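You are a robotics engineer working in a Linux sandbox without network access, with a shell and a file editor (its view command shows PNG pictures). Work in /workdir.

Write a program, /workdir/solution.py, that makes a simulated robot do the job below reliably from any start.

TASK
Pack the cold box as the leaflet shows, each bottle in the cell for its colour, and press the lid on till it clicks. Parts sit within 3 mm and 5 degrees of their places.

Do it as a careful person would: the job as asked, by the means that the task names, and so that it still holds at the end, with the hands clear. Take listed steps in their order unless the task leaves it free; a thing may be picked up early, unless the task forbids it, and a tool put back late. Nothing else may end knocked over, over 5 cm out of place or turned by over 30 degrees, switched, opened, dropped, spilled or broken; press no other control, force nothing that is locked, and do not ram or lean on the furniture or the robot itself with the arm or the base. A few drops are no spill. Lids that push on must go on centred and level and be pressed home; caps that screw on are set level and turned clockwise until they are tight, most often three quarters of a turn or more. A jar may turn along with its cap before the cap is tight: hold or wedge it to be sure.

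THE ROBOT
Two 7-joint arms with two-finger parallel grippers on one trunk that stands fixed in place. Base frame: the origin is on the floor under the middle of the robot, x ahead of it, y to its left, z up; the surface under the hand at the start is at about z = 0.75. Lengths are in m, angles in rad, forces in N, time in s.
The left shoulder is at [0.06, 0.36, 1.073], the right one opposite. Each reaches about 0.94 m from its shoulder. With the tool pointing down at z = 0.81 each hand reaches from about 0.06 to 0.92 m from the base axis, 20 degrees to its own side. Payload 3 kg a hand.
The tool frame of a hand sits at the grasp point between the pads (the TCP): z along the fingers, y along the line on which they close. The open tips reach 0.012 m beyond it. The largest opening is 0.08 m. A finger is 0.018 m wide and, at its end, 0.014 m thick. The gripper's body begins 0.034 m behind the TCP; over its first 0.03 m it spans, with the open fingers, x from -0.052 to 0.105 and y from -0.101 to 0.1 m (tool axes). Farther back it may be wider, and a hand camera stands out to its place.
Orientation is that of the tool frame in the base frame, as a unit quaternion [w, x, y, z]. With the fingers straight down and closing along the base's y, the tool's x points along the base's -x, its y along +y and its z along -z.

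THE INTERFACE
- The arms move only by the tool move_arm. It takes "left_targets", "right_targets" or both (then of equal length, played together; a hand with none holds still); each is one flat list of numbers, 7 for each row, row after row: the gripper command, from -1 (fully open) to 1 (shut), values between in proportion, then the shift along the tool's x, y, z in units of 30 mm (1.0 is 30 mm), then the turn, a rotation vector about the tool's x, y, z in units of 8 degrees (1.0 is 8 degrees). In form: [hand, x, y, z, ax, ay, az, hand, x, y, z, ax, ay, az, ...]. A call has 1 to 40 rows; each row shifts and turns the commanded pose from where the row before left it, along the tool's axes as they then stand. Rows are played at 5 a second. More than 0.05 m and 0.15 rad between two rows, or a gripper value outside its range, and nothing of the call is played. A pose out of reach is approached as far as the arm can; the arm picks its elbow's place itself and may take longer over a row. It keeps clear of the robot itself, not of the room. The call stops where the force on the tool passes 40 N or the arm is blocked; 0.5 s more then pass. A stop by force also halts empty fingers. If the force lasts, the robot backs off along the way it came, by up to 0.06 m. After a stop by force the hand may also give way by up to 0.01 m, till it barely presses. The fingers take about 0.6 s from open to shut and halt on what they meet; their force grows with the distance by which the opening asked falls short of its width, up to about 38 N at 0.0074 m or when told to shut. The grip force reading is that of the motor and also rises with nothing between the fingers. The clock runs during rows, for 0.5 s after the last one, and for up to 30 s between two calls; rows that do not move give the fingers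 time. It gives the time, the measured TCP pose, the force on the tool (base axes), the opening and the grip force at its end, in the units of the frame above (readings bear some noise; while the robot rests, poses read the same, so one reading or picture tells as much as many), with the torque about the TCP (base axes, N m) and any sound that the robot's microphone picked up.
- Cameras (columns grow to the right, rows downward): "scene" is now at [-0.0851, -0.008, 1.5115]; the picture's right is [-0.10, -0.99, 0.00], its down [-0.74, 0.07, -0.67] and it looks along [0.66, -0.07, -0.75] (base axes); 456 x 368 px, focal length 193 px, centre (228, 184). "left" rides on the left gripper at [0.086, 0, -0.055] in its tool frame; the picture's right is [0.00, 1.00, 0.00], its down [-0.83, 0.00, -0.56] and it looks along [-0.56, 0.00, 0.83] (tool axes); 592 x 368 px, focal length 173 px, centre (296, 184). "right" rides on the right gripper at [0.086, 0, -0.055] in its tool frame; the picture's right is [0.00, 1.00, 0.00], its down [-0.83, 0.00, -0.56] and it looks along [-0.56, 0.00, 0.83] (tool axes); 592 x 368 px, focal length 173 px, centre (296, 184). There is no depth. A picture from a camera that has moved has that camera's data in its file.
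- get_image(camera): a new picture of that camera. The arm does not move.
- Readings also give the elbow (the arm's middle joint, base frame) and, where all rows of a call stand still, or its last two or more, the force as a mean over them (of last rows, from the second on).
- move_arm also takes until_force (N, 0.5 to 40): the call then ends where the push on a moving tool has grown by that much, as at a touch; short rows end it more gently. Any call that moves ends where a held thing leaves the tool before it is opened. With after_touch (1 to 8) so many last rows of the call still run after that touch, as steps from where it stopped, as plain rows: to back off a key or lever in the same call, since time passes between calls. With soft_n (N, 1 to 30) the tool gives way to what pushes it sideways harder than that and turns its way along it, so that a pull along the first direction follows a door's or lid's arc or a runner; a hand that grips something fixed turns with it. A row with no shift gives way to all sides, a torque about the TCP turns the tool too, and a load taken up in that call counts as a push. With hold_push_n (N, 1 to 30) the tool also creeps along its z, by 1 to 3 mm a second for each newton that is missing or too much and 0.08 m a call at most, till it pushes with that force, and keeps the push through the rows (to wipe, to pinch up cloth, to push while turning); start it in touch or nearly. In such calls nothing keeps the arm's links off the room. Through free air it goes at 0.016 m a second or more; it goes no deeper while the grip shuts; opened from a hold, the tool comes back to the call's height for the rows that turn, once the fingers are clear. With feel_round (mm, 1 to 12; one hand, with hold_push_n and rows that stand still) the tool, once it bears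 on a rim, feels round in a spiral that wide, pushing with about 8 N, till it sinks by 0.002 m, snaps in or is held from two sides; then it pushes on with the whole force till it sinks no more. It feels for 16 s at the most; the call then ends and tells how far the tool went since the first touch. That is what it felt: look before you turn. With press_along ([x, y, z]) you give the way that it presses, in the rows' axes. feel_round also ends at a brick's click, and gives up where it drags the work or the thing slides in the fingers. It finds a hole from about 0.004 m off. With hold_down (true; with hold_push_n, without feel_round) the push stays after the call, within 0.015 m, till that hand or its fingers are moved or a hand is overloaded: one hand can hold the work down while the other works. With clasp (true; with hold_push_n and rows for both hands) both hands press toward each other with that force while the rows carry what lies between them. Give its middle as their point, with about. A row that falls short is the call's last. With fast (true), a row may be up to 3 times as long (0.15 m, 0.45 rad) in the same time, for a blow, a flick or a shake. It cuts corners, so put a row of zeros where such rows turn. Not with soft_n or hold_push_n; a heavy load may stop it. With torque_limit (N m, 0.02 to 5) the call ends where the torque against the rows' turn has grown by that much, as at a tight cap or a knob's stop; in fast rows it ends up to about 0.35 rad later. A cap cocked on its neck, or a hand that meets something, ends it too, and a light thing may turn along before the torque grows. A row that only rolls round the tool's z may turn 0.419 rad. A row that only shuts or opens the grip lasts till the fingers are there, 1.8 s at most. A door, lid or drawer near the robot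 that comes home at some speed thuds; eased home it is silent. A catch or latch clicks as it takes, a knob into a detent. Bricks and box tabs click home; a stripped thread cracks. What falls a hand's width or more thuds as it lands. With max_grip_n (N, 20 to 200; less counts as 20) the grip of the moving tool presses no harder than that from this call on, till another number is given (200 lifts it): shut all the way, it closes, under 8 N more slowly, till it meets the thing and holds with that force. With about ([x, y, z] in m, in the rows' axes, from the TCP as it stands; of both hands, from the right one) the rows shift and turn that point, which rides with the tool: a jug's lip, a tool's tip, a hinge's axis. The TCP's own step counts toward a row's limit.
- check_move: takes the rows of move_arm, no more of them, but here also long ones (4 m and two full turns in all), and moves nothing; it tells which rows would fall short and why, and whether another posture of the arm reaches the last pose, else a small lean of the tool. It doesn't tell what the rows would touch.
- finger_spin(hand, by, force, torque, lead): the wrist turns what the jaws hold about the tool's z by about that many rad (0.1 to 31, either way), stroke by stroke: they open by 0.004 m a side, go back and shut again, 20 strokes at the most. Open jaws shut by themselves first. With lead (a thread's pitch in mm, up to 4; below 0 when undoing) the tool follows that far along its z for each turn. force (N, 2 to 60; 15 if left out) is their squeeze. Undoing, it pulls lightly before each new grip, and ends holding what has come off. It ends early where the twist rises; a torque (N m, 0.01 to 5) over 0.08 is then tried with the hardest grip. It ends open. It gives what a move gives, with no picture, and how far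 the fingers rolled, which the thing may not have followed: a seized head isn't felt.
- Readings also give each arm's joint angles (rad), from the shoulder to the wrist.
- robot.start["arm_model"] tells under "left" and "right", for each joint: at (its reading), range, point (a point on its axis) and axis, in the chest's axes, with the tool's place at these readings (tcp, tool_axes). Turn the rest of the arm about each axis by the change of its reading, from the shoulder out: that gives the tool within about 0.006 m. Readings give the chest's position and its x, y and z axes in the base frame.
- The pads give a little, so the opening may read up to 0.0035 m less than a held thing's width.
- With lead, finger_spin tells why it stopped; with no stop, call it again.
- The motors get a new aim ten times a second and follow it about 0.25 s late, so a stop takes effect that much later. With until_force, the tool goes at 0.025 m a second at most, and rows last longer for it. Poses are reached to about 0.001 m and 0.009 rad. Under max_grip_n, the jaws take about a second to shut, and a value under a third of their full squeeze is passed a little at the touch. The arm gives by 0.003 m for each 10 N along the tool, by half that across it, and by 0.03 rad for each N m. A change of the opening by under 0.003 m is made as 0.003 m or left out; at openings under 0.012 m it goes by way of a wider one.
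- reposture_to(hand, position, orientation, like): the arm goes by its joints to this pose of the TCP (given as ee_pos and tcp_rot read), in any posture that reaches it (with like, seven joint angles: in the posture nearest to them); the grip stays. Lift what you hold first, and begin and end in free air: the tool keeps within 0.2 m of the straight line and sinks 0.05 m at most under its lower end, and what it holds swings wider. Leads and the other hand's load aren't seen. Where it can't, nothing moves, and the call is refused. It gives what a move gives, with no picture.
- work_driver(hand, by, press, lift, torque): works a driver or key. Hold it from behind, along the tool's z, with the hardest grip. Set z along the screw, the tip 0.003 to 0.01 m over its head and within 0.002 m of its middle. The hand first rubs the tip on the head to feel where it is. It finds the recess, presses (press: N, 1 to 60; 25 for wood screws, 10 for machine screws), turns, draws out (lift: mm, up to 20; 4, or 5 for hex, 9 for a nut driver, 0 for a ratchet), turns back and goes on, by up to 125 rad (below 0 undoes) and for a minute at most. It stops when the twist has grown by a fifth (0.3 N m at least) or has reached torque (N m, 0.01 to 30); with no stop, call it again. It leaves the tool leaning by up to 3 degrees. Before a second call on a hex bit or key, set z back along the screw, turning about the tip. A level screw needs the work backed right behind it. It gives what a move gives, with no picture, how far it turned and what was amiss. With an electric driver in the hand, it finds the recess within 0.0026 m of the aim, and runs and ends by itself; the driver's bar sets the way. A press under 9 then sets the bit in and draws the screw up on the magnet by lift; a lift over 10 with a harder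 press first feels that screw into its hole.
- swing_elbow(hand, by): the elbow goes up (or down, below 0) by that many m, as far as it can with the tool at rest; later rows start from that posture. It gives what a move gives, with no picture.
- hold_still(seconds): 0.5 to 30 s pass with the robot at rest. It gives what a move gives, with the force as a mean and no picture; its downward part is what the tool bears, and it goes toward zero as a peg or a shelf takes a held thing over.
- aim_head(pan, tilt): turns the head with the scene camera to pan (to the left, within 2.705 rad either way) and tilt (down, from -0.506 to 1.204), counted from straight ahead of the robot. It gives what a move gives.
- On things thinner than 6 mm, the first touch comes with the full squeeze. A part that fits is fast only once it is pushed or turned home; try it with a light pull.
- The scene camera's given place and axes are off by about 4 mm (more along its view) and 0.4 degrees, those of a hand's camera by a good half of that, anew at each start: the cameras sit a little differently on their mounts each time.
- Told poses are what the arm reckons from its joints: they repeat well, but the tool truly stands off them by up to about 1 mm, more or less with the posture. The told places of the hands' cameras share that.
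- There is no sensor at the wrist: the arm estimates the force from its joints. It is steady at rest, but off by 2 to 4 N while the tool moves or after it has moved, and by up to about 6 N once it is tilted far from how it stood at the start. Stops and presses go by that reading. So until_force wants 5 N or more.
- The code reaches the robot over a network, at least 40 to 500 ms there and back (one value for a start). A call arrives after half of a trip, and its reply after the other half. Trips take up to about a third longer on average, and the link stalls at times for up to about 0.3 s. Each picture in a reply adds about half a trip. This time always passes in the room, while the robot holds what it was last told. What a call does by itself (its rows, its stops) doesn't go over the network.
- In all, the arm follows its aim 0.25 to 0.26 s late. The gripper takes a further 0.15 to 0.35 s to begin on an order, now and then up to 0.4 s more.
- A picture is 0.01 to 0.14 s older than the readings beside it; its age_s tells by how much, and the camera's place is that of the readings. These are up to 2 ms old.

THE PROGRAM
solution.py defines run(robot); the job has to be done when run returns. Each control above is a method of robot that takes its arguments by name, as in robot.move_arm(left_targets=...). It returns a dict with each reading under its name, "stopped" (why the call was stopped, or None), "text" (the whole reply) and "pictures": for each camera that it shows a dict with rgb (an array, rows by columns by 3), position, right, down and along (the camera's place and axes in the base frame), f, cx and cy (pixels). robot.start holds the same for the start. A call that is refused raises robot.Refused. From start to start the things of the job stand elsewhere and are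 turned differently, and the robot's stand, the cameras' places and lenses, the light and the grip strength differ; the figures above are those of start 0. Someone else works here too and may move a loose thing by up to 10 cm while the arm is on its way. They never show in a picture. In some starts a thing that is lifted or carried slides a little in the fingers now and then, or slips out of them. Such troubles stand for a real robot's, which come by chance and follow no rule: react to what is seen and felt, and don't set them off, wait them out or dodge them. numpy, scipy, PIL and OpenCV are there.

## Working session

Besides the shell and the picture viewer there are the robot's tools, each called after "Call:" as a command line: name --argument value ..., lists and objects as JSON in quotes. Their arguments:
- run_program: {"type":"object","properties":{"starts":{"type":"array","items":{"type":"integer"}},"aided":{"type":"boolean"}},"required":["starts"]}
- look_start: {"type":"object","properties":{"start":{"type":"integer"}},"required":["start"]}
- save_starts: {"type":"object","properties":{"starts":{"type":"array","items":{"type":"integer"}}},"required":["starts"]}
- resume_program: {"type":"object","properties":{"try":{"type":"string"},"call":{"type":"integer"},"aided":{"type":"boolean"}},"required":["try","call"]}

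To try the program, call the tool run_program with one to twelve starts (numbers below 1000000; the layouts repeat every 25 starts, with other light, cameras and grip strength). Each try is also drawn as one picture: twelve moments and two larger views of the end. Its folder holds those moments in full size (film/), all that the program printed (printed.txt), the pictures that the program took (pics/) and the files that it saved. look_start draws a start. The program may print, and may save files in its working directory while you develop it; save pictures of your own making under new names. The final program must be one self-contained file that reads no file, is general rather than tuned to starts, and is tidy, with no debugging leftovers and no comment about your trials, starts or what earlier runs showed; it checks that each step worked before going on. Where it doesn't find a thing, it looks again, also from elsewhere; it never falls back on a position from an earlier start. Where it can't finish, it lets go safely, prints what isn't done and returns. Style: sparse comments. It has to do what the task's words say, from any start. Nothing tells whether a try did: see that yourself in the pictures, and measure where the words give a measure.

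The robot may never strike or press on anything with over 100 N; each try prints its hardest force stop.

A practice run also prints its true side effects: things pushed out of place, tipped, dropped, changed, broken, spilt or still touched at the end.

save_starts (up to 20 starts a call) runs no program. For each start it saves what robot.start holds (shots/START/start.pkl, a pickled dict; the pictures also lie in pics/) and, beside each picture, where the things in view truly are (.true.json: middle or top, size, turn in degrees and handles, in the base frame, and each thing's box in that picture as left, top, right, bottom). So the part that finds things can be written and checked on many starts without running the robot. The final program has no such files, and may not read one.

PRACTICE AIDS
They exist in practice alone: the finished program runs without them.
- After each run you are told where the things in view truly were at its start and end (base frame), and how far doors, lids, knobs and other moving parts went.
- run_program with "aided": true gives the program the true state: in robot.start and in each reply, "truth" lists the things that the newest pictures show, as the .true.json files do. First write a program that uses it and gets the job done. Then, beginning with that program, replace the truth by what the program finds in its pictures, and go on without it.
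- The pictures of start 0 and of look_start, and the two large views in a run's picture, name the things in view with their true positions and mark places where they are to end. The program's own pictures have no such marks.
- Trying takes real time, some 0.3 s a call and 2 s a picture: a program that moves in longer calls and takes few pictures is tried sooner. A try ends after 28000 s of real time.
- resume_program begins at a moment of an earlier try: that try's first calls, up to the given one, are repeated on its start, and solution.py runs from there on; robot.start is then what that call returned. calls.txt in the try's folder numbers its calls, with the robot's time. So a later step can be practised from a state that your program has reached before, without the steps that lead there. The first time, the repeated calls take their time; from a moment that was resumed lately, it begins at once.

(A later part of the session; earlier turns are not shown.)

```bash
cd /workdir/dev; cat p8_job.py; cat devhead.py; cat lab.py
```

```text
# ---------------------------------------------------------------- the job

STEPS = ([('long divider', flat(0, 0, FLOOR))]
         + [('short divider', flat(side * SLOT_X, 0, FLOOR, np.pi / 2)) for side in (-1, 1)]
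         + [('ice pack', flat(side * POCKET_X, 0, FLOOR, np.pi / 2)) for side in (-1, 1)]
         + [('logger', flat(*HOLE, FLOOR))])
LAST_STEP = ('lid', flat(0, 0, SHOULDER))
TRIES = 10


class Packer(Handler):
    """Takes the leaflet's steps in turn, and tries again where one goes wrong."""

    def __init__(self, robot):
        super().__init__(robot)
        self.to_do = [*STEPS, ('bottles', None), LAST_STEP]

    def easiest(self, things, targets, grips=None):
        plan = None
        for thing in things if targets else []:
            plan = plan_carry(thing, targets, self.arms, self.things, plan.cost if plan else np.inf, grips) or plan
        return plan

    def stopover(self, things, target, grips=None):
        """A plan that brings one of the things to a free place from which it can go on to the target."""
        plans = []
        for thing in things:
            stops, others = [], self.others(thing)
            for T in self.free_places(thing):
                crowded = any(np.linalg.norm(untwist(inv(S) @ T) * (1, 1, 1, 0, 0, 0.15)) < 0.07 for S, _ in stops)
                if not crowded and len(stops) < (10 if thing.kind == 'bottle' else 40):
                    there = Thing(thing.kind, T)
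                    onward = plan_carry(there, [(target, 0)], self.arms, others + [there])
                    detour = np.linalg.norm(T[:3, 3] - thing.at[:3, 3])
                    stops.append((T, onward.cost + 2 * detour if onward else np.inf))
            plans.append(self.easiest([thing], [stop for stop in stops if stop[1] < np.inf], grips))
        return min(filter(None, plans), key=lambda p: p.cost, default=None)

    def bring_within_reach(self, name, target):
        """Rearranges things until there is a good grip that takes such a part to the target; returns that plan."""
        for _ in range(6):
            things = self.loose(name)
            things = [t for t in things if support(self.board, t.middle()) == FLOOR] or things
            if not things:
                raise Trouble(f'the {name} is not in sight')
            plan = self.easiest(things, [(target, 0)])
            in_holder = plan and name in HOLDER_SIZE and tilt_of(plan.thing.at) < 0.2
            if plan and (plan.cost < 2.5 or plan.thing.restood or in_holder):
                break
            move = self.stopover([t for t in things if not t.restood or not plan], target)
            if plan and not (move and move.cost < plan.cost + 1.5):
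                break
            if move is None and name == 'lid':
                self.draw_nearer(things[0])
                continue
            if move is None and name == 'ice pack':
                scoops = (plan_scoop(pack, self.free_places(pack), self.arms, self.things) for pack in things)
                move = next(filter(None, scoops), None)
            if move is None and 'bottle' in name:
                move = self.stopover(things, target, BY_THE_BODY)
            move = move or self.clear_neighbour(things)
            if move:
                self.restand(move)
            elif not ('bottle' in name and any(map(self.roll_up, things))):
                break
        if plan is None:
            raise Trouble(f'no grip on the {name}')
        return plan

    def restand(self, plan):
        if isinstance(plan, Scoop):
            dev_scoop(plan, self)  #DEV
            self.scoop(plan)
        else:
            dev_plan('STAGE', plan, self)  #DEV
            self.pick(plan)
        self.travel(plan.arm, raised(plan.target, 0.04) @ inv(plan.arm.hold))
        self.gauge(plan)
        self.set_down(plan.arm, plan.target)
        plan.thing.restood = True

    def clear_neighbour(self, things):
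        """A plan that takes a bottle away from beside one of the things."""
        def distance(bottle):
            return min(np.linalg.norm(bottle.middle() - thing.middle()) for thing in things)

        for bottle in sorted((b for b in self.loose('bottle') if b not in things and distance(b) < 0.13), key=distance):
            places = [T for T in self.free_places(bottle) if distance(Thing('bottle', T)) > 0.13]
            plan = self.easiest([bottle], [(T, 0) for T in places[:24:3]])
            if plan:
                return plan
        return None

    def touches(self, arm, spots, heading, leans, room):
        """The tool poses that set the edge of the shut fingertips on one of the spots, each with its cost."""
        poses = [pose(spot, tool_axes(heading, lean)) @ pose((-0.009, 0, -0.012)) for spot in spots for lean in leans]
        return [(cost, T) for T, cost in zip(poses, arm.solve(poses)[1])
                if cost < np.inf and clearance([raised(T, 0.008)], hand_points(0), self.things) > room
                and clearance([T], PALM, self.things) > 0.008]

    def roll_up(self, bottle):
        """Rolls a bottle that lies behind the board up onto it. Tells whether there was a way to try."""
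        way = unit(np.cross(bottle.at[:3, 2], UP))
        way *= -np.sign(way @ self.board.at[:3, 1])
        behind = carry(inv(self.board.at), bottle.middle())[1] - BOARD_SPAN[3]
        # The fingertip stays opposite the board's edge, about which the bottle turns.
        arc = np.array([0.0424 * (np.cos(max(a, 0)) * UP - np.sin(a) * way) for a in np.linspace(0.96, -0.6, 36)])

        def touches(arm):
            spot = carry(bottle.at, (0, 0, 0.038)) + arc[0] / 2
            return self.touches(arm, [spot], np.arctan2(-way[1], -way[0]), (0.1, 0.25, 0.4), 0.001)

        arm = min(self.arms, key=lambda arm: min((cost for cost, _ in touches(arm)), default=np.inf))
        if behind < 0 or abs(bottle.at[2, 2]) > 0.3 or not touches(arm):
            return False
        self.get_ready(arm)
        arm.width = 0
        self.travel(arm, raised(touches(arm)[0][1], HOVER))
        self.refit(bottle, [self.snap(arm)])
        dev('ROLL', arm.side, carry(inv(self.board.at), bottle.middle()) * 1e3, way @ self.board.at[:3, :3], len(touches(arm)))  #DEV
        for _, touch in touches(arm)[:1]:
            arm.move(raised(touch, 0.015))
            arm.feel(descent(arm.aim, 0.015, 0.003) + arm.between(touch, shifted(touch, behind * way), 0.002))
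            dev('touch', (arm.at[:3, 3] - touch[:3, 3]) @ self.board.at[:3, :3] * 1e3, arm.force); self.snap(arm)  #DEV
            arm.press(unit(0.7 * way - UP), 7, arc - arc[0])
            dev('drawn', (arm.at[:3, 3] - touch[:3, 3]) @ self.board.at[:3, :3] * 1e3, arm.force); self.snap(arm)  #DEV
            arm.move(raised(arm.aim, 0.05))
        self.look_again(bottle.name, bottle.middle())
        return True

    def draw_nearer(self, lid):
        """Slides a lid that lies out of reach toward the robot, with the fingertips on its top."""
        arm = min(self.arms, key=lambda a: np.linalg.norm(lid.middle() - a.shoulder))
        self.get_ready(arm)
        arm.width = 0
        self.refit(lid, self.side_view(arm, lid, 0.7))
        spots = carry(lid.at, np.insert(patch(-0.09, 0.09, -0.04, 0.04), 2, LID_BODY, axis=1))
        options = [(cost + 0.01 * awkward, T, slide)
                   for awkward, T in self.touches(arm, spots, arm.bearing(lid.middle()), (0.3, 0.45, 0.6), 0.007)
                   for cost, slide in self.slides(lid, arm, T[:3, 3])]
        if not options:
            raise Trouble('the lid is out of reach')
        _, touch, slide = min(options, key=lambda o: o[0])
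        dev('DRAW', carry(inv(lid.at), touch[:3, 3]) * 1e3, np.degrees(np.arccos(-touch[2, 2])), slide @ self.board.at[:3, :3] * 1e3)  #DEV
        self.travel(arm, raised(touch, 0.025))
        arm.play(descent(arm.aim, 0.032, 0.002), until_force=6)
        arm.press(-UP, 9, np.linspace((0, 0, 0), slide, 20))
        dev('drawn', (arm.at[:3, 3] - touch[:3, 3]) * 1e3, arm.force); self.snap(arm)  #DEV
        arm.move(raised(arm.aim, 0.05))
        self.seek_lid()

    def slides(self, lid, arm, spot):
        """The shifts that a finger at this spot can give the lid without tipping it, each with its cost."""
        around, lever = self.others(lid, self.board), spot - lid.at[:3, 3]
        rim = carry(lid.at, lid.shape.hull[lid.shape.hull[:, 2] == 0])
        for aside in np.radians(np.arange(-75, 76, 15)):
            way = turn([0, 0, arm.bearing(spot) + aside]) @ (-1, 0, 0)
            bearing = (spot + 0.04 * way) * (1, 1, 0) + (0, 0, lid.at[2, 3] + 0.01)
            for length in (0.02, 0.04, 0.06) if gap(bearing[None], [lid]) < 0 else ():
                slide = length * way
                leaves_board = support(self.board, np.array([bearing, lid.at[:3, 3] + 0.04 * way]) + slide).any()
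                if leaves_board or gap(rim + slide, around) < 0.012:
                    break
                yield np.linalg.norm(lid.at[:3, 3] + slide - arm.shoulder) + 0.4 * abs(np.cross(lever, way)[2]), slide

    def pack(self, name, cell):
        plan = self.bring_within_reach(name, self.box.at @ cell)
        cell = inv(self.box.at) @ plan.target
        dev_plan('PLAN', plan, self)  #DEV
        if name == 'lid':
            self.get_ready(plan.arm)
            self.refit_box(self.side_view(plan.arm, self.box, 0.7))
        self.pick(plan)
        self.insert(plan, cell)
        for force in (CLICK_FORCE if name == 'lid' else 8, None):
            proud, seen_at = self.inspect(plan)
            if proud < (0.002 if 'divider' in name or name == 'lid' else 0.006):
                plan.thing.packed = True
                return
            if not force or proud > 0.02:
                break
            self.push_down(plan, force)
        plan.thing.at = seen_at
        raise Trouble(f'the {name} stands {1000 * proud:.0f} mm too high')

    def recover(self, name):
        """Frees the hands after a mishap, and looks where things are by now."""
        spot = min(self.arms, key=lambda arm: arm.parked).at[:3, 3]
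        for arm in self.arms:
            if arm.load:
                self.free_hand(arm)
        self.look_again(name, spot)

    def look_again(self, name, spot):
        """Looks anew for a part that was last near the spot, and for what it may have knocked."""
        names = [step for step, _ in self.to_do]
        if name in TINTS or 'bottle' in name:
            x, y = np.clip(carry(inv(self.board.at), spot)[:2], (-0.2, -0.15), (0.45, 0.1))
            views = self.look_round([(x, y, 0.28, heading, 0.45) for heading in (0.7, 1.57, 2.5)] + BOTTLE_SIGHTS)
            for kind in TINTS:
                self.seek_fallen(kind, names.count(kind), views)
            self.seek_bottles([step.split()[0] for step in names if 'bottle' in step], views)
        elif name == 'lid' and not any(lid.at[2, 3] > TABLE + RIB for lid in self.loose('lid')):
            self.seek_lid()

    def work(self):
        cells = self.survey()
        bottles = [(f'{colour} bottle', flat(column * CELL_X, row * CELL_Y, FLOOR)) for column, row, colour in cells]
        self.to_do = [*STEPS, *bottles, LAST_STEP]
        failures = 0
        while self.to_do:
            name, cell = self.to_do[0]
            try:
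                if failures:
                    self.recover(name)
                self.pack(name, cell)
                self.to_do, failures = self.to_do[1:], 0
            except Trouble as trouble:
                dev('TROUBLE', trouble)  #DEV
                failures += 1
                if failures == TRIES:
                    raise
                print(f'Trying again: {trouble}.')

    def withdraw(self, arm):
        """Leaves the hand empty and clear of everything."""
        try:
            if arm.load:
                self.free_hand(arm)
            if not arm.parked:
                self.park(arm)
        except (Trouble, self.robot.Refused):
            if arm.load and arm.feel(descent(arm.aim, 0.3, 0.005)):
                self.let_go(arm, arm.at @ arm.hold)
            arm.move(raised(arm.aim, 0.05), until_force=10)


def run(robot):
    packer = Packer(robot)
    robot.bench = packer  #DEV
    try:
        packer.work()
        print('The box is packed and shut.')
        dev('DONE')  #DEV
    except (Trouble, robot.Refused) as trouble:
        print(f'Stopped: {trouble}. Not done: {", ".join(name for name, _ in packer.to_do)}.')
        dev('FAILED', trouble)  #DEV
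    for arm in sorted(packer.arms, key=lambda arm: arm.load is None):
        packer.withdraw(arm)

# ---- development only
import pickle as _pk, time as _tm
_kept = []
_robot = []
def _fmt(v):
    if isinstance(v, (float, np.floating)): return '%.3g' % v
    if isinstance(v, np.ndarray): return '[' + ' '.join('%.1f' % x if abs(x) < 1000 else '%.0f' % x for x in v.ravel()) + ']'
    return str(v)
def dev(*a):
    t = max([getattr(r, 'clock', 0) for r in _robot] + [0])
    with open('log.txt', 'a') as f: f.write('%5.1f #%d v%d ' % (t, _robot[0].n if _robot else 0, len(_kept) - 1) + ' '.join(_fmt(v) for v in a) + '\n')
def dev_keep(view):
    r = _robot[0].last_pic
    p = r['pictures'][view.camera.name]
    _pk.dump(dict(picture=p, name=view.camera.name, opening=view.opening, truth=r.get('truth'), mount=view.camera.mount, gains=view.camera.gains,
                  things=[(t.kind, t.at, t.colour, t.packed) for t in _robot[0].bench.things] if _robot[0].bench else []), open('v%03d.pkl' % len(_kept), 'wb'))
    _kept.append(1)
class Rec:
    def __init__(s, r): s.r = r; s.start = r.start; s.Refused = r.Refused; s.clock = 0; s.n = 0; s.bench = None; s.keys = set(); _robot.append(s)
    def __getattr__(s, k):
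        f = getattr(s.r, k)
        def g(**kw):
            try: out = f(**kw)
            except s.Refused as e: dev('REFUSED', k, str(e)[:400]); raise
            s.n += 1
            s.clock = out.get('clock', s.clock)
            if k == 'get_image': s.last_pic = out
            if out.get('stopped') and 'as much as was asked' not in out['stopped']: dev('STOP', out['stopped'][:200])
            if 'out of reach' in out.get('text', ''): dev('REACH', [l[l.find('row'):] if 'out of reach' in l else l[l.find('['):] for l in out['text'].split('\n') if 'out of reach' in l or (l.startswith(kw.get('hand') or list(kw)[0].split('_')[0]) and 'joint angles' in l)])
            for key in out:
                if key not in s.start and key not in s.keys and 'stopped in' not in key and 'mean force' not in key: s.keys.add(key); dev('KEY', key, str(out[key])[:200])
                if 'sound' in key or 'heard' in key: dev('SOUND', key, out[key])
            return out
        return g
def restore(b, run, k):
    import glob
    d = glob.glob('/workdir/runs/' + run)[0]
    for j in range(k + 1):
        p = _pk.load(open(d + '/v%03d.pkl' % j, 'rb'))
        for a in b.arms:
            if a.side == p['name']: a.camera.mount, a.camera.gains, a.camera.known = p['mount'], p['gains'], True
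    b.things = []
    for kind, at, c, packed in p['things']:
        t = Thing(kind, at, c); t.packed = packed; b.things.append(t)
        if kind in ('box', 'board', 'backdrop', 'leaflet'): setattr(b, kind, t)
    for a in b.arms:
        a.parked = a.side != p['name']
        if not a.parked: a.width = p['opening']
def tru(b, name, frame=None):
    T = _robot[0].last_pic.get('truth') or []
    T = T['things'] if isinstance(T, dict) else T
    for t in T:
        if name in t['name']: dev('TRUTH', t['name'], carry(inv(b.box.at if frame is None else frame), t['centre']) * 1e3, t['size'], t['yaw'], t['tilt'], t['foot_top_z'])
def dev_off(arm, goal, off, start):
    d = goal[:3, 3] - arm.shoulder; r = unit(d * (1, 1, 0)); F = np.array([r, np.cross(UP, r), UP]) @ goal[:3, :3]
    with open('off.txt', 'a') as f: f.write('%s %d %d %.3f %.3f ' % (arm.side[0], _robot[0].n, 1e3 * np.linalg.norm(goal[:3, 3] - start[:3, 3]), np.hypot(*d[:2]), goal[2, 3]) + ' '.join('%.2f' % (v * 1e3) for v in np.r_[F @ off[:3], F @ off[3:]]) + '\n')
def dev_tru(b, thing, cell):
    T = _robot[0].last_pic.get('truth') or []
    T = T['things'] if isinstance(T, dict) else T
    box = [t for t in T if t['name'] == 'cold box']
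    B = flat(*box[0]['centre'][:2], 0.759, np.radians(box[0]['yaw'])) if box else b.box.at
    c = [(carry(inv(B @ cell), t['centre']) - (0, 0, t['size'][2] / 2), t) for t in T if thing.kind.split()[0] in t['name'] and t['name'] != 'cold box']
    if c:
        p, t = min(c, key=lambda o: np.linalg.norm(o[0][:2]))
        dev('   true', p * 1e3, 'tilt', t['tilt'], 'span %.0f' % ((t['foot_top_z'][1] - t['foot_top_z'][0] - t['size'][2]) * 1e3), 'boxerr', untwist(inv(B) @ b.box.at) * 1e3)
def dev_pack(b, name='ice pack'):
    T = _robot[0].last_pic.get('truth') or []
    T = T['things'] if isinstance(T, dict) else T
    for t in T:
        if name in t['name'] and 'board' not in t['name'] and abs(t['foot_top_z'][0] - .775) + abs(t['foot_top_z'][1] - .861) > .004: dev('   pack', carry(inv(b.board.at), t['centre']) * 1e3, 'tilt', t['tilt'], 'z', (np.array(t['foot_top_z']) - .759) * 1e3)
def dev_scoop(p, b):
    L = inv(b.board.at) @ p.grasp(); P = inv(b.board.at) @ p.target
    dev('SCOOP', p.arm.side, 'cost', p.cost, 'attack', np.degrees(p.attack), 'style', p.style[:3, 3] * 1e3, p.style[:3, 2], 'tcp', L[:3, 3] * 1e3, 'z', L[:3, 2], 'to', carry(P, p.thing.shape.middle) * 1e3, 'putz', (P @ p.style)[:3, 2])
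def dev_plan(tag, plan, b):
    dev(tag, plan.thing.name, plan.arm.side, plan.style[:3, 3] * 1e3, 'lean', np.degrees(np.arctan2(plan.style[0, 2], -plan.style[2, 2])), 'skew', np.degrees(yaw_of(plan.spin)), 'drop', plan.drop, 'cost', plan.cost, 'from', carry(inv(b.board.at), plan.thing.at[:3, 3]) * 1e3, 'tilt', np.degrees(tilt_of(plan.thing.at)), 'to', carry(inv(b.board.at), plan.target[:3, 3]) * 1e3)
def dev_joints(arm):
    q = arm.solve([arm.at])[0][0]; a, b = arm.chain(np.array([q, arm.joints]))[2][:, 3]
    with open('joints.txt', 'a') as f: f.write('%s %d %.0f %.0f %s %s\n' % (arm.side[0], _robot[0].n, np.linalg.norm(a - b) * 1e3, np.degrees(tilt_of(arm.at @ pose(axes=DOWN))), _fmt(arm.joints), _fmt(q)))
_snap = Bench.snap
def _snap2(self, arm):
    view = _snap(self, arm); dev_keep(view); return view
Bench.snap = _snap2
_run = run
def run(robot):
    import traceback
    try:
        _run(Rec(robot))
    except SystemExit:
        pass
    except Exception:
        dev('CRASH', traceback.format_exc()[-700:])
"""dev: load the parts into one namespace"""
import glob,pickle,json,sys,time
for f in sorted(glob.glob('/workdir/dev/p[0-9]_*.py')): exec(compile(open(f).read(),f,'exec'))
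from meas import tile
def truth(i):
    t={}
    for c in ['scene','right','left']:
        for x in json.load(open(f'/workdir/shots/{i%25}/pics/000_{c}.true.json'))['things']: t[(x['name'],tuple(x['centre']))]=x
    return list(t.values())
def true_box(i):
    T=truth(i); b=[x for x in T if x['name']=='cold box']
    if b: return flat(*b[0]['centre'][:2],.759,np.radians(b[0]['yaw']))
    b=[x for x in T if x['name']=='long divider'][0]; return flat(*b['centre'][:2],.759,np.radians(b['yaw']))@pose((.03,.124,0))
def overlay(view,things,others=(),s=3,crop=True):
    im=cv2.resize(np.clip(view.rgb[...,::-1],0,255).astype(np.uint8),None,fx=s,fy=s,interpolation=cv2.INTER_CUBIC); allp=[]
    for t in things:
        _,px,_=visible_edges(view,view.eye,t.shape,t.at,[o for o in others if o is not t and o.kind!='backdrop']); allp.append(px)
        for a in px: cv2.circle(im,(int(a[0]*s),int(a[1]*s)),1,(0,0,255) if t.colour not in('pink','orange') else (255,255,0),-1)
    allp=np.vstack(allp) if allp else []
    if crop and len(allp):
        lo=np.maximum((allp.min(0)-12)*s,0).astype(int); hi=((allp.max(0)+12)*s).astype(int); im=im[lo[1]:hi[1],lo[0]:hi[0]]
    return im[::-1,::-1] if view.opening is not None else im

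class FakeRobot:
    def __init__(s,i): s.start=pickle.load(open(f'/workdir/shots/{i}/start.pkl','rb'))
def true_things(i,T=None,B=None):
    B=true_box(i) if B is None else B; out=[Thing('box',B),Thing('board',B),Thing('backdrop',B)]
    for x in (T or truth(i)):
        n=x['name']; c=np.array(x['centre']); y=np.radians(x.get('yaw',0)); t=np.radians(x.get('tilt',0))
        if 'bottle' in n:
            R=np.eye(3)
            if t>.1:
                d=yaw_of(B)+np.pi/2
                R=turn([0,0,d])@turn([0,t,0])
            out.append(Thing('bottle',pose(c-R[:,2]*.046,R),n.split()[0]))
        elif 'lid' in n: out.append(Thing('lid',flat(c[0],c[1],c[2]-.036,y)))
        elif 'leaflet' in n: out.append(Thing('leaflet',flat(c[0],c[1],.75,yaw_of(B))))
    for n,x,y,yaw in HOLDERS: out.append(Thing(n,B@flat(x,y,0,yaw)))
    return out

np.set_printoptions(suppress=True,linewidth=200)
def dev(*a):
    if VERB: print('   ',*[('%.3g'%v if isinstance(v,(float,np.floating)) else v.round(1) if isinstance(v,np.ndarray) else v) for v in a])
VERB=True
def load_run(run,ks=None,calibrated=False):
    d=glob.glob('/workdir/runs/'+run)[0]; cams={n:Camera(n) for n in('left','right','scene')}; V=[]
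    for f in ([d+'/v%03d.pkl'%k for k in ks] if ks is not None else sorted(glob.glob(d+'/v*.pkl'))):
        p=pickle.load(open(f,'rb')); v=View(p['picture'],cams[p['name']],p['opening']); v.truth=p['truth']; V.append(v)
        v.things=[]
        for k,at,c,pk in p['things']: t=Thing(k,at,c); t.packed=pk; v.things.append(t)
        if calibrated: v.camera.mount=p['mount']; v.camera.gains=p['gains']; v.camera.known=True
    return V
def bench(run,k,cls=None):
    v=load_run(run,[k],True)[0]; b=(cls or Packer)(FakeRobot(int(run.split('start')[1])%25)); b.things=v.things
    for t in b.things:
        if t.kind in('box','board','backdrop','leaflet'): setattr(b,t.kind,t)
    a=[a for a in b.arms if a.side==v.camera.name][0]; a.aim=a.at=v.tool; a.width=v.opening
    return b,a,v
def dev_plan(tag,p,b):
    print(tag,p.thing.name,p.arm.side,(p.style[:3,3]*1e3).round(),'lean %.0f cost %.1f'%(np.degrees(np.arctan2(p.style[0,2],-p.style[2,2])),p.cost),(carry(inv(b.board.at),p.target[:3,3])*1e3).round())
```

```bash
cd /workdir/dev; cat p6_bench.py; sed -n 1,110p p5_find.py
```

```text
# ---------------------------------------------------------------- the workplace

# Ways to look at the box: the angle to the side, distance and slant.
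BOX_SIGHTS = [[(-0.8, 0.24, 0.5), (0, 0.34, 0.5), (0.8, 0.24, 0.5)], [(0.4, 0.3, 0.3), (-0.4, 0.3, 0.7)]]
# Places on the board to look at: x, y, distance, heading and slant.
BOTTLE_SIGHTS = [(0.2, -0.06, 0.3, 1.1, 0.3), (0.3, 0, 0.38, 1.57, 0.6), (0.42, -0.05, 0.3, 2.4, 0.35),
                 (0.3, 0.07, 0.28, 1.57, 0.1)]
FURTHER_SIGHTS = [[(0.5, 0, 0.3, 1.57, 0.2), (0.35, -0.15, 0.28, 2.6, 0.1), (0.1, -0.1, 0.3, 2.6, 0.3)],
                  [(-0.1, -0.1, 0.32, 1.57, 0.3), (-0.3, -0.05, 0.32, 2.6, 0.4), (-0.25, 0, 0.35, 1.57, 0.6)]]
LID_SIGHTS = [[(-0.31, -0.06, 0.3, 1.7, 0.45), (-0.31, -0.06, 0.28, 2.8, 0.45)],
              [(-0.25, -0.06, 0.4, 2.2, 0.7), (-0.25, -0.06, 0.4, 1.4, 0.4)],
              [(0.3, -0.05, 0.4, 1.57, 0.4), (0.2, -0.05, 0.4, 2.4, 0.4)]]


class Bench:
    """What the robot knows of the things in front of it, and how it moves and looks among them."""

    def __init__(self, robot):
        self.robot = robot
        self.arms = [Arm(robot, side) for side in ('left', 'right')]
        self.head = Camera('scene')
        self.things = []
        self.box = self.board = self.backdrop = self.leaflet = None

    def others(self, *left_out):
        return [t for t in self.things if t not in left_out]

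    def place_of(self, x, y, z=0.0, yaw=0.0):
        return self.board.at @ flat(x, y, z, yaw)

    def nearest_arm(self, point):
        return min(self.arms, key=lambda arm: abs(np.linalg.norm((point - arm.shoulder)[:2]) - 0.5))

    def route(self, arm, goal):
        points = hand_points(arm.width)
        if arm.load:
            points = np.vstack([points, carry(arm.hold, arm.load.shape.hull)])
        return find_route(arm, arm.aim, goal, points, self.others(arm.load))

    def follow(self, arm, stops, again=True):
        """Travels along a route, with the other arm out of the way. If the joints stray, it starts afresh."""
        for other in self.arms:
            if other is not arm and not other.parked:
                self.park(other)
        arm.parked, goal = False, stops[-1]
        stopped = arm.move(*stops)
        if not stopped and arm.short_of(goal, 0.004):
            stopped = arm.move(goal)
        dev_joints(arm)  #DEV
        if not stopped and (arm.short_of(goal) or arm.is_flipped()):
            stopped = OUT_OF_REACH
        if stopped == OUT_OF_REACH:
            if arm.is_contorted():
                self.park(arm)
                if again:
                    return self.travel(arm, goal, again=False)
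            arm.shunned.append(goal)
        if stopped:
            raise Trouble(f'the {arm.side} hand did not get through ({stopped})')

    def travel(self, arm, goal, again=True):
        stops = self.route(arm, goal)
        if stops is None:
            arm.shunned.append(goal)
            raise Trouble(f'no free way for the {arm.side} hand')
        self.follow(arm, stops, again)

    def park(self, arm):
        for way, out in ((PARKED, 0.38), (PARKED + 0.15, 0.42), (PARKED, 0.44), (PARKED, 0.38)):
            home = arm.home(way, out)
            stops = None if arm.is_flipped() else self.route(arm, home)
            arm.parked = bool(stops) and not arm.move(*stops)
            if arm.is_contorted():
                arm.parked = arm.straighten()
            if arm.parked:
                return
            arm.move(shifted(arm.aim, 0.03 * unit(home[:3, 3] - arm.aim[:3, 3]) + 0.02 * UP), until_force=10)
        raise Trouble(f'the {arm.side} hand does not get out of the way')

    def snap(self, arm):
        return View(self.robot.get_image(camera=arm.side)['pictures'][arm.side], arm.camera, arm.opening)

    def look(self, arm, point, distance, heading, slant):
        """A list with a view of the point, or an empty one where the arm has no way to look there."""
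        if arm.is_contorted():
            self.park(arm)
        points, tried = hand_points(arm.width), 0
        for T in viewpoints(arm, point, distance, heading, slant):
            if clearance([T], points, self.things) > 0.035 and arm_clearance(arm, [T], self.things) > 0.035:
                stops, tried = self.route(arm, T), tried + 1
                if stops:
                    self.follow(arm, stops)
                    return [self.snap(arm)]
                if tried > 6:
                    break
        return []

    def look_round(self, sights, arm=None):
        """Views of places on the board, each given as x, y, distance, heading and slant."""
        views = []
        for x, y, distance, heading, slant in sights:
            point = self.place_of(x, y, 0.04)[:3, 3]
            arm = arm or self.nearest_arm(point)
            self.get_ready(arm)
            views += self.look(arm, point, distance, yaw_of(self.board.at) + heading, slant)
        return views

    def start_views(self):
        pictures = self.robot.start['pictures']
        return [View(pictures['scene'], self.head)] + [View(pictures[a.side], a.camera, a.opening) for a in self.arms]

    def locate_board(self):
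        views = self.start_views()
        for pan in (0.0, 0.5, -0.5, 1.0, None):
            (score, guess), *_ = find_board(views, TABLE)
            fit = Fit(SHAPES['box'], guess, (0.012, 0.012, 0.001, 0, 0, 0.025), views)
            dev('board', score, fit.match)  #DEV
            if score > 1.2:
                self.box, self.board, self.backdrop = (Thing(k, fit.at) for k in ('box', 'board', 'backdrop'))
                self.things = [self.box, self.board, self.backdrop]
                return
            if pan is not None:
                for arm in self.arms:
                    if not arm.parked:
                        self.park(arm)
                self.robot.aim_head(pan=pan, tilt=0.75)
                views.append(View(self.robot.get_image(camera='scene')['pictures']['scene'], self.head))
        raise Trouble('the box is not in sight')

    def get_ready(self, arm):
        """Calibrates the arm's camera on the box, unless that is done. Returns the views that it took."""
        views = []
        middle = self.box.middle()
        for sights, least_match in zip(BOX_SIGHTS, (0.78, 0.6)):
            if arm.camera.known:
                break
            for aside, distance, slant in sights:
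                views += self.look(arm, middle, distance, arm.bearing(middle) + aside, slant)
            if len(views) > 1:
                fit = calibrate(self.box, views, self.others(self.box))
                arm.camera.known = fit.match > least_match
                if arm.camera.known:
                    self.box.at = fit.at
        if not arm.camera.known:
            raise Trouble(f'the {arm.side} camera does not make out the box')
        return views

    def survey(self):
        """Finds everything, and returns the leaflet's cells for the bottles."""
        self.locate_board()
        unseen = Thing('leaflet', self.place_of(0.35, 0.18))
        self.things.append(unseen)
        arm = self.nearest_arm(self.place_of(0.3, 0)[:3, 3])
        views = self.get_ready(arm)
        self.board.at = self.backdrop.at = self.box.at
        self.things += [Thing(kind, self.place_of(x, y, 0, yaw)) for kind, x, y, yaw in HOLDERS]
        views += self.look_round(BOTTLE_SIGHTS, arm)
        self.things.remove(unseen)
        cells = self.study_leaflet(arm, views)
        self.seek_bottles([colour for *_, colour in cells], views)
        self.seek_lid()
        return cells

    def study_leaflet(self, arm, views):
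        for distance, aside in ((0.2, 0), (0.17, 0.3), (0.25, -0.3)):
            fit = find_leaflet(self.board, views, self.others(self.leaflet))
            self.leaflet = self.leaflet or Thing('leaflet', fit.at)
            self.leaflet.at, self.things = fit.at, self.others(self.leaflet) + [self.leaflet]
            steps = carry(fit.at @ SLANT, (0, -0.02, 0))
            for view in self.look(arm, steps, distance, yaw_of(fit.at) + np.pi / 2 + aside, 0.85):
                views.append(view)
                self.leaflet.at = Fit(self.leaflet.shape, fit.at, (0.004, 0.004, 0.003, 0.02, 0.003, 0.02), views[-4:],
                                      self.others(self.leaflet)).at
                cells = read_leaflet(self.leaflet, view)
                if cells:
                    return cells
        raise Trouble('the leaflet cannot be read')

    def loose(self, name):
        return [t for t in self.things if name in (t.name, t.kind) and not t.packed]

    def seek_bottles(self, wanted, views):
        """Finds the loose bottles, looking from more places while one of the wanted colours is missing."""
        views = list(views)
        for sights in ([], *FURTHER_SIGHTS):
            views += self.look_round(sights)
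            self.things = self.others(*self.loose('bottle'))
            self.things += find_bottles(self.board, views, self.things, wanted)
            missing = list(wanted)
            for bottle in self.loose('bottle'):
                missing.remove(bottle.colour)
            if all([self.pick_out(Thing('bottle', None, colour), views) for colour in missing]):
                return

    def pick_out(self, thing, views):
        """Adds a missing thing to those that are known, if the views show it."""
        fit = find_fallen(thing, self.board, views, self.things)
        if fit: dev('fallen', thing.name, fit.match, fit.count, carry(inv(self.board.at) @ fit.at, thing.shape.middle) * 1e3, (inv(self.board.at) @ fit.at)[:3, 2]); dev_pack(self, thing.kind.split()[-1])  #DEV
        if fit is None or fit.match < 0.7 or fit.count < 60:
            return False
        thing.at = fit.at
        self.things.append(thing)
        return True

    def seek_fallen(self, kind, count, views):
        """Finds the loose ice packs or the logger, looking from more places while one is missing."""
        views = list(views)
        for sights in ([], BOTTLE_SIGHTS, *FURTHER_SIGHTS):
            views += self.look_round(sights)
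            for part in self.loose(kind):
                fit = Fit(part.shape, part.at, (0.002, 0.002, 0.001, 0.02, 0.02, 0.02), views, self.others(part))
                dev('still', kind, fit.match, fit.count)  #DEV
                if fit.count > 40 and fit.match < 0.7:
                    self.things.remove(part)
            if all([self.pick_out(Thing(kind, None), views) for _ in range(count - len(self.loose(kind)))]):
                return

    def seek_lid(self):
        for sights in LID_SIGHTS:
            views = self.look_round(sights)
            self.things = self.others(*self.loose('lid'))
            fit = find_lid(self.board, views, self.things)
            if fit and fit.match > 0.6:
                dev('lid', fit.match, carry(inv(self.board.at), fit.at[:3, 3]) * 1e3, np.degrees(yaw_of(inv(self.board.at) @ fit.at)))  #DEV
                self.things.append(Thing('lid', fit.at))
                return


# ---------------------------------------------------------------- finding things

def in_sight(view, points, things):
    """The pixels of points, and which of them are in the picture with none of the things in the way."""
    pixels = view.project(points)
    seen = View.sample(view.usable, pixels) > 0.99
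    for thing in solid(things):
        if seen.any():
            seen[seen] = ~hidden(view.eye[:3, 3], points[seen], thing.solids(), -0.001)
    return pixels, seen


def shows_colour(view, thing, at, others):
    """How much of what the view has of a bottle, were it there, is in its colour. Other things pass."""
    if thing.kind != 'bottle':
        return 1.0
    pixels, seen = in_sight(view, carry(at, BOTTLE_CORE[BOTTLE_CORE[:, 2] > 0.06]), others)
    return View.sample(view.colours(pale=0.88)[thing.colour], pixels)[seen].mean() if seen.any() else 1.0


def calibrate(box, views, things):
    """Learns a hand camera's mount from its views of the box, and returns the fit of the box."""
    camera = views[0].camera
    camera.mount, camera.known = np.eye(4), False
    spread = (0.008, 0.008, 0.003, 0.002, 0.002, 0.015)
    guess = max((Fit(box.shape, box.at, spread, [v], things) for v in views), key=lambda f: f.match).at
    apart = []
    for view in views:
        fit = best_fit(box.shape, [guess, box.at], spread, [view], things)
        apart.append(fit.at @ inv(view.eye @ twist(fit.x[12:18]) @ inv(view.eye) @ fit.at) @ fit.at)
    guess = flat(*guess[:2, 3], TABLE + BOARD_THICK, yaw_of(guess))
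    for height in (0.02, 0.0006):
        fit = Fit(box.shape, guess, (0.01, 0.01, height, 0.001, 0.001, 0.03), views, things, apart=apart)
        dev('calib', height, fit.match, fit.x[2] * 1e3, fit.x[6:12] * 1e3)  #DEV
        camera.mount, apart = fit.mount, [fit.at] * len(views)
        if abs(fit.moved[2]) > 0.006:
            break
    camera.known = True
    learn_white(camera, box, views)
    return fit


def learn_white(camera, box, views):
    """Takes the camera's colour cast from the white box."""
    rim = np.vstack([np.linspace(a, b, 20) for a, b in outline(0.122, 0.0545, RIM)])
    shades = []
    for view in views:
        pixels, seen = in_sight(view, carry(box.at, rim), [])
        shades += [s for s in View.sample(view.rgb, pixels)[seen] if s.min() > 25 and s.max() < 245]
    if len(shades) > 10:
        white = np.median(shades / np.mean(shades, axis=1, keepdims=True), axis=0)
        camera.gains = np.clip(1 / white, 0.75, 1.3).astype(np.float32)


def edge_picture(view, slack):
    """For each of eight directions, where the picture has an edge that runs so, give or take some pixels."""
    smooth = cv2.GaussianBlur(view.rgb, (0, 0), 0.7)
    gx, gy = (cv2.Sobel(smooth, -1, *order, scale=1 / 8) for order in ((1, 0), (0, 1)))
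    xx, yy, xy = (gx * gx).sum(2), (gy * gy).sum(2), (gx * gy).sum(2)
    strength = ramp(np.hypot(xx - yy, 2 * xy) ** 0.25, 1.0, 2.4) * view.usable
    runs = np.arctan2(2 * xy, xx - yy) / 2 + np.pi / 2
    layers = [strength * ramp(np.abs(wrap(2 * (runs - k * np.pi / 8))) / 2, 0.4, 0.25) for k in range(8)]
    layers = np.stack([cv2.GaussianBlur(cv2.dilate(layer.astype(np.float32), np.ones((slack, slack))), (0, 0), 1.2)
                       for layer in layers], 2)
    return layers - 0.7 * layers.mean(2, keepdims=True)


def search_edges(lines, face, colour, plane, z, yaws, views, count, allowed):
    """The places on the plane where the views best show these lines, and this colour at the face's points."""
    lines = np.array(lines, float)
    pieces = np.maximum(1, np.linalg.norm(lines[:, 1] - lines[:, 0], axis=1) // 0.04).astype(int)
    points = np.vstack([np.linspace(a, b, 2 * n + 1)[1::2] for (a, b), n in zip(lines, pieces)])
    ways = np.repeat(unit(lines[:, 1] - lines[:, 0]), pieces, axis=0)
    cells = plane.points(z)[allowed]
    total, shown, coloured, looked = np.zeros((4, len(yaws), len(cells)))
    for view in views:
        picture, tint, eye = edge_picture(view, 5), view.colours()[colour], inv(view.eye)
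        origins = carry(eye, cells).astype(np.float32)[:, None]
        for k, yaw in enumerate(yaws):
            axes = (eye @ plane.frame @ flat(0, 0, 0, yaw))[:3, :3].T
            local = origins + (np.vstack([points, face]) @ axes).astype(np.float32)
            col, row = np.moveaxis(np.clip(view.pixels(local), 0, view.size - 1).astype(int), -1, 0)
            n, along = len(points), (ways @ axes).astype(np.float32)
            run = along[:, :2] * local[:, :n, 2:] - local[:, :n, :2] * along[:, 2:]
            layer = np.round(np.arctan2(run[..., 1], run[..., 0]) * 8 / np.pi).astype(int) % 8
            total[k] += picture[row[:, :n], col[:, :n], layer].mean(1)
            shown[k] += view.usable[row[:, :n], col[:, :n]].mean(1)
            coloured[k] += tint[row[:, n:], col[:, n:]].mean(1)
            looked[k] += view.usable[row[:, n:], col[:, n:]].mean(1)
    scores = np.full((len(yaws), *allowed.shape), -9.0)
    scores[:, allowed] = total / (shown + 0.5) + 0.6 * coloured / (looked + 0.5)
    return [T for _, T in plane.peaks(scores, yaws, z, count, 0.025)]


def find_leaflet(board, views, things):
    plane, shape = Plane(board.at, -0.6, 0.7, 0.1, 0.45, 0.012), SHAPES['leaflet']
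    face = carry(SLANT, np.insert(patch(-0.19, 0.19, -0.14, 0.14, 0.093), 2, 0, axis=1))
    guesses = search_edges(shape.lines, face, 'white', plane, -BOARD_THICK, np.radians(np.arange(-24, 25, 4)), views, 4,
                           np.ones(plane.x.shape, bool))
    return best_fit(shape, guesses, (0.012, 0.012, 0.002, 0.015, 0.003, 0.04), views, things)


# Where the leaflet's two bottle steps draw the left, middle and right bottle: across and up the sheet.
DRAWN_ROWS = ((1, ((-0.065, -0.016), (-0.0515, -0.019), (-0.038, -0.022))),
              (-1, ((0.0345, -0.023), (0.048, -0.026), (0.061, -0.029))))


def read_leaflet(leaflet, view):
    """The bottles as (column, row, colour) in the leaflet's order; None where that isn't clear."""
    maps, cells = view.colours(pale=0.83), []
```

```bash
cd /workdir/runs; ls | sed 's/_start.*//' | uniq -c | tr '\n' ' '; echo; ls -d 033_* 036_*; d=$(ls -d 036_* | head -1); grep -n -A9 'PLAN.*bottle' $d/log.txt | cut -c1-200 | head -70
```

```text
      1 003       1 004       1 005       2 006       6 007       2 008       3 009       1 010       1 011       1 012       6 013       1 014       6 015       4 016       1 017       1 018       1 019       3 020       8 021       1 022       1 023       1 024      12 025       1 026       1 027       1 028       1 029       1 030       1 031       1 032      12 033       1 034       1 035      10 036      10 037       1 038       1 039       1 040       1 041       1 042       1 043       1 044       1 045       1 046       1 047      10 048       1 049       1 050      10 051       1 053      10 054       1 055      10 056       1 057       1 058       1 059       1 060      12 061 
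033_start25
033_start27
033_start28
033_start29
033_start32
033_start33
033_start34
033_start35
033_start36
033_start37
033_start38
033_start39
036_start50
036_start51
036_start52
036_start54
036_start55
036_start56
036_start57
036_start60
036_start61
036_start62
79:325.5 #160 v44 PLAN pink bottle left [0.0 0.0 86.5] lean 12 skew 75 drop 0 cost 0.119 from [375.0 82.6 0.1] tilt 0.34 to [-51.5 25.2 16.2]
80-336.7 #163 v45 refit pink bottle [83.9] 118 [0.8 -0.1 0.1 -7.1 1.7 -0.0] 57.8 57.7 1
81-342.9 #166 v45 shut 29 29.4 [0.8 -0.3 88.2]
82-347.4 #169 v45 STOP row 1 made-up: the held thing left the tool
83-347.4 #169 v45 TROUBLE the left hand did not get through (made-up: the held thing left the tool)
84-377.7 #188 v52    steady 2.03 0.775 180 50.9
85-377.7 #188 v52    steady 1.03 0.793 185 51.4
86-377.7 #188 v52    steady 0.951 0.768 177 52.5
87-377.7 #188 v52    steady 7.38 0.388 4.1 54.6
88-377.7 #188 v52    steady 2.88 0.739 158 50.9
--
101:377.7 #188 v52 PLAN pink bottle left [0.0 0.0 86.5] lean 12 skew 60 drop 0 cost 0.143 from [275.0 -36.2 -0.1] tilt 0.347 to [-51.5 25.2 16.2]
102-391.6 #191 v53 refit pink bottle [86.3] 116 [0.8 -0.1 0.1 -8.6 2.0 -0.0] 58.2 57.6 1
103-397.8 #194 v53 shut 29 29 [0.2 -0.5 85.8]
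104-403.3 #197 v54 gauge 0.855 116 [1.1 0.3 0.6 -0.5 9.0 0.0] 59.7 far 59.2 [1.2 0.3 0.5 -0.4 9.1 0.1] 29
105-404.6 #199 v55 gauge 0.873 115 [1.0 0.2 0.6 -0.2 8.3 -0.0] 61.6 far 61.5 [1.2 0.2 0.6 -0.1 9.1 -0.0] 29
106-404.6 #199 v55    true [-1.2 -1.0 72.0] tilt 1 span 1 boxerr [0.6 -1.7 0.3 -5.0 -0.5 -3.4]
107-410.7 #201 v55 down [-0.6 -0.7 -0.1] [-0.3 -0.2 4.5] False
108-414.2 #204 v56 check pink bottle 0.826 89 [0.7 -0.3 -0.9 -6.9 -1.5 -0.0] [0.7 0.3 0.9 4.9 11.5 10.0] 1
109-414.2 #204 v56    true [-1.2 -1.0 -0.0] tilt 0 span -0 boxerr [0.6 -1.7 0.3 -5.0 -0.5 -3.4]
110-414.2 #204 v56 STAGE yellow bottle right [-5.7 0.0 90.6] lean 54 skew 0 drop 0 cost 3.55 from [299.9 104.5 2.5] tilt 44 to [315.0 15.0 0.0]
--
157:613.4 #272 v71 PLAN yellow bottle left [0.0 0.0 86.5] lean 0 skew -120 drop 0 cost 0.00911 from [280.0 -90.0 0.0] tilt 0.0226 to [0.3 24.5 16.1]
158-624.1 #275 v72 refit yellow bottle [86.6] 107 [0.7 0.9 0.1 -7.5 -3.0 -0.0] 55.3 56 1
159-629.4 #278 v72 shut 29 29.1 [0.3 -0.2 86.9]
160-634.7 #281 v73 gauge 0.864 101 [1.4 0.4 0.2 3.9 17.1 -0.1] 50.4 far 51.1 [1.9 0.4 -0.1 3.8 20.2 -0.0] 29
161-635.8 #283 v74 gauge 0.873 101 [1.6 0.4 0.1 2.7 19.0 -0.1] 53.6 far 54.2 [2.1 0.4 -0.3 2.8 21.7 -0.1] 29
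162-635.8 #283 v74    true [-1.4 -0.6 72.0] tilt 1 span 1 boxerr [0.1 -1.3 0.3 0.9 2.4 -1.9]
163-641.9 #285 v74 down [-0.0 -0.7 -0.5] [-0.4 0.4 4.5] False
164-644.7 #288 v75 check yellow bottle 0.793 86 [0.9 0.2 0.7 10.5 -11.0 0.0] [0.8 0.3 1.4 5.0 12.3 10.0] 1
165-644.7 #288 v75    true [0.6 -0.6 -0.0] tilt 0 span -0 boxerr [0.1 -1.3 0.3 0.9 2.4 -1.9]
166:644.7 #288 v75 PLAN green bottle right [0.0 0.0 86.5] lean 0 skew 75 drop 0 cost 0.000174 from [245.0 -20.0 0.0] tilt 0.0226 to [50.8 24.9 16.2]
167-653.6 #291 v76 refit green bottle [72.6] 108 [-0.6 -0.8 0.2 -2.5 -1.4 0.0] 39.2 40.9 1
168-659.0 #294 v76 shut 29 29.3 [-0.1 -0.6 87.3]
169-663.5 #297 v77 gauge 0.746 101 [-0.6 0.4 1.5 -0.8 20.5 0.0] 39.8 far 39.9 [-1.4 0.4 1.9 -0.4 16.6 0.0] 29
170-664.6 #299 v78 gauge 0.729 101 [-0.1 0.6 1.3 -1.0 23.8 -0.1] 35.8 far 35.1 [-0.7 0.6 1.5 -0.8 20.3 -0.1] 29
171-664.6 #299 v78    true [-0.1 0.5 71.0] tilt 2 span 1 boxerr [0.0 -0.9 0.2 -0.2 1.3 -3.7]
172-670.6 #301 v78 down [0.6 -0.6 1.5] [-0.5 -1.8 0.6] True
173-673.7 #304 v79 check green bottle 0.779 105 [-0.4 -0.3 1.7 -1.9 38.9 -0.0] [0.8 0.3 1.3 3.2 9.7 10.0] 1
174-673.7 #304 v79    true [1.7 -0.5 -0.0] tilt 0 span -0 boxerr [0.0 -0.9 0.2 -0.2 1.3 -3.7]
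175-673.7 #304 v79 TROUBLE no grip on the yellow bottle
```

```bash
cd /workdir/dev; sed -n 110,310p p5_find.py | grep -n -A32 'def fit_bottle'
```

```text
119:def fit_bottle(guess, board, views, things, spread):
120-    """Fits a loose bottle, which stands on the board or the table unless it clearly lies or leans on something."""
121-    shape = SHAPES['bottle']
122-    if tilt_of(guess) > 0.15:
123-        fit = Fit(shape, guess, (spread, spread, spread, 25 * spread, 25 * spread, 0), views, things)
124-        if tilt_of(fit.at) > 0.2:
125-            room = gaps(carry(fit.at, shape.hull), solid(things))
126-            unsteady = max(abs(room[shape.hull[:, 2] < 0.03].min()), abs(room[shape.hull[:, 2] > 0.045].min()))
127-            dev('   steady', unsteady * 1e3, fit.match, fit.merit, np.degrees(tilt_of(fit.at)))  #DEV
128-            fit.merit -= 0.2 * fit.count * ramp(unsteady, 0.004, 0.014)
129-            fit.at = levelled(fit.at)
130-            return fit
131-        guess = fit.at
132-    x, y, _ = carry(inv(board.at), carry(guess, shape.middle))
133-    standing = board.at @ flat(x, y, support(board, guess[:3, 3]))
134-    return Fit(shape, standing, (spread, spread, 0.001, 0.01, 0.01, 0), views, things)
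135-
136-
137-def silhouette_search(shape, middle, views, masks, things):
138-    """The pose near a point in which the shape's bounding block covers most of the colour and little else."""
139-    random, half = np.random.default_rng(0), np.ptp(shape.hull, axis=0) / 2
140-    sheaves = []
141-    for view, mask in zip(views, masks):
142-        eye = view.eye[:3, 3]
143-        across = np.linalg.svd((middle - eye)[None])[2][1:]
144-        grid = patch(-0.075, 0.075, -0.075, 0.075, 0.003 + half.min() / 8)
145-        spots = middle + 0.03 * unit(eye - middle) + grid @ across
146-        pixels, seen = in_sight(view, spots, things)
147-        votes = View.sample(mask, pixels)
148-        counted = (votes > 0) | (votes < 0) & seen
149-        sheaves.append((eye, (spots - eye)[counted].astype(np.float32), votes[counted]))
150-
151-    def score(places, axes):
```

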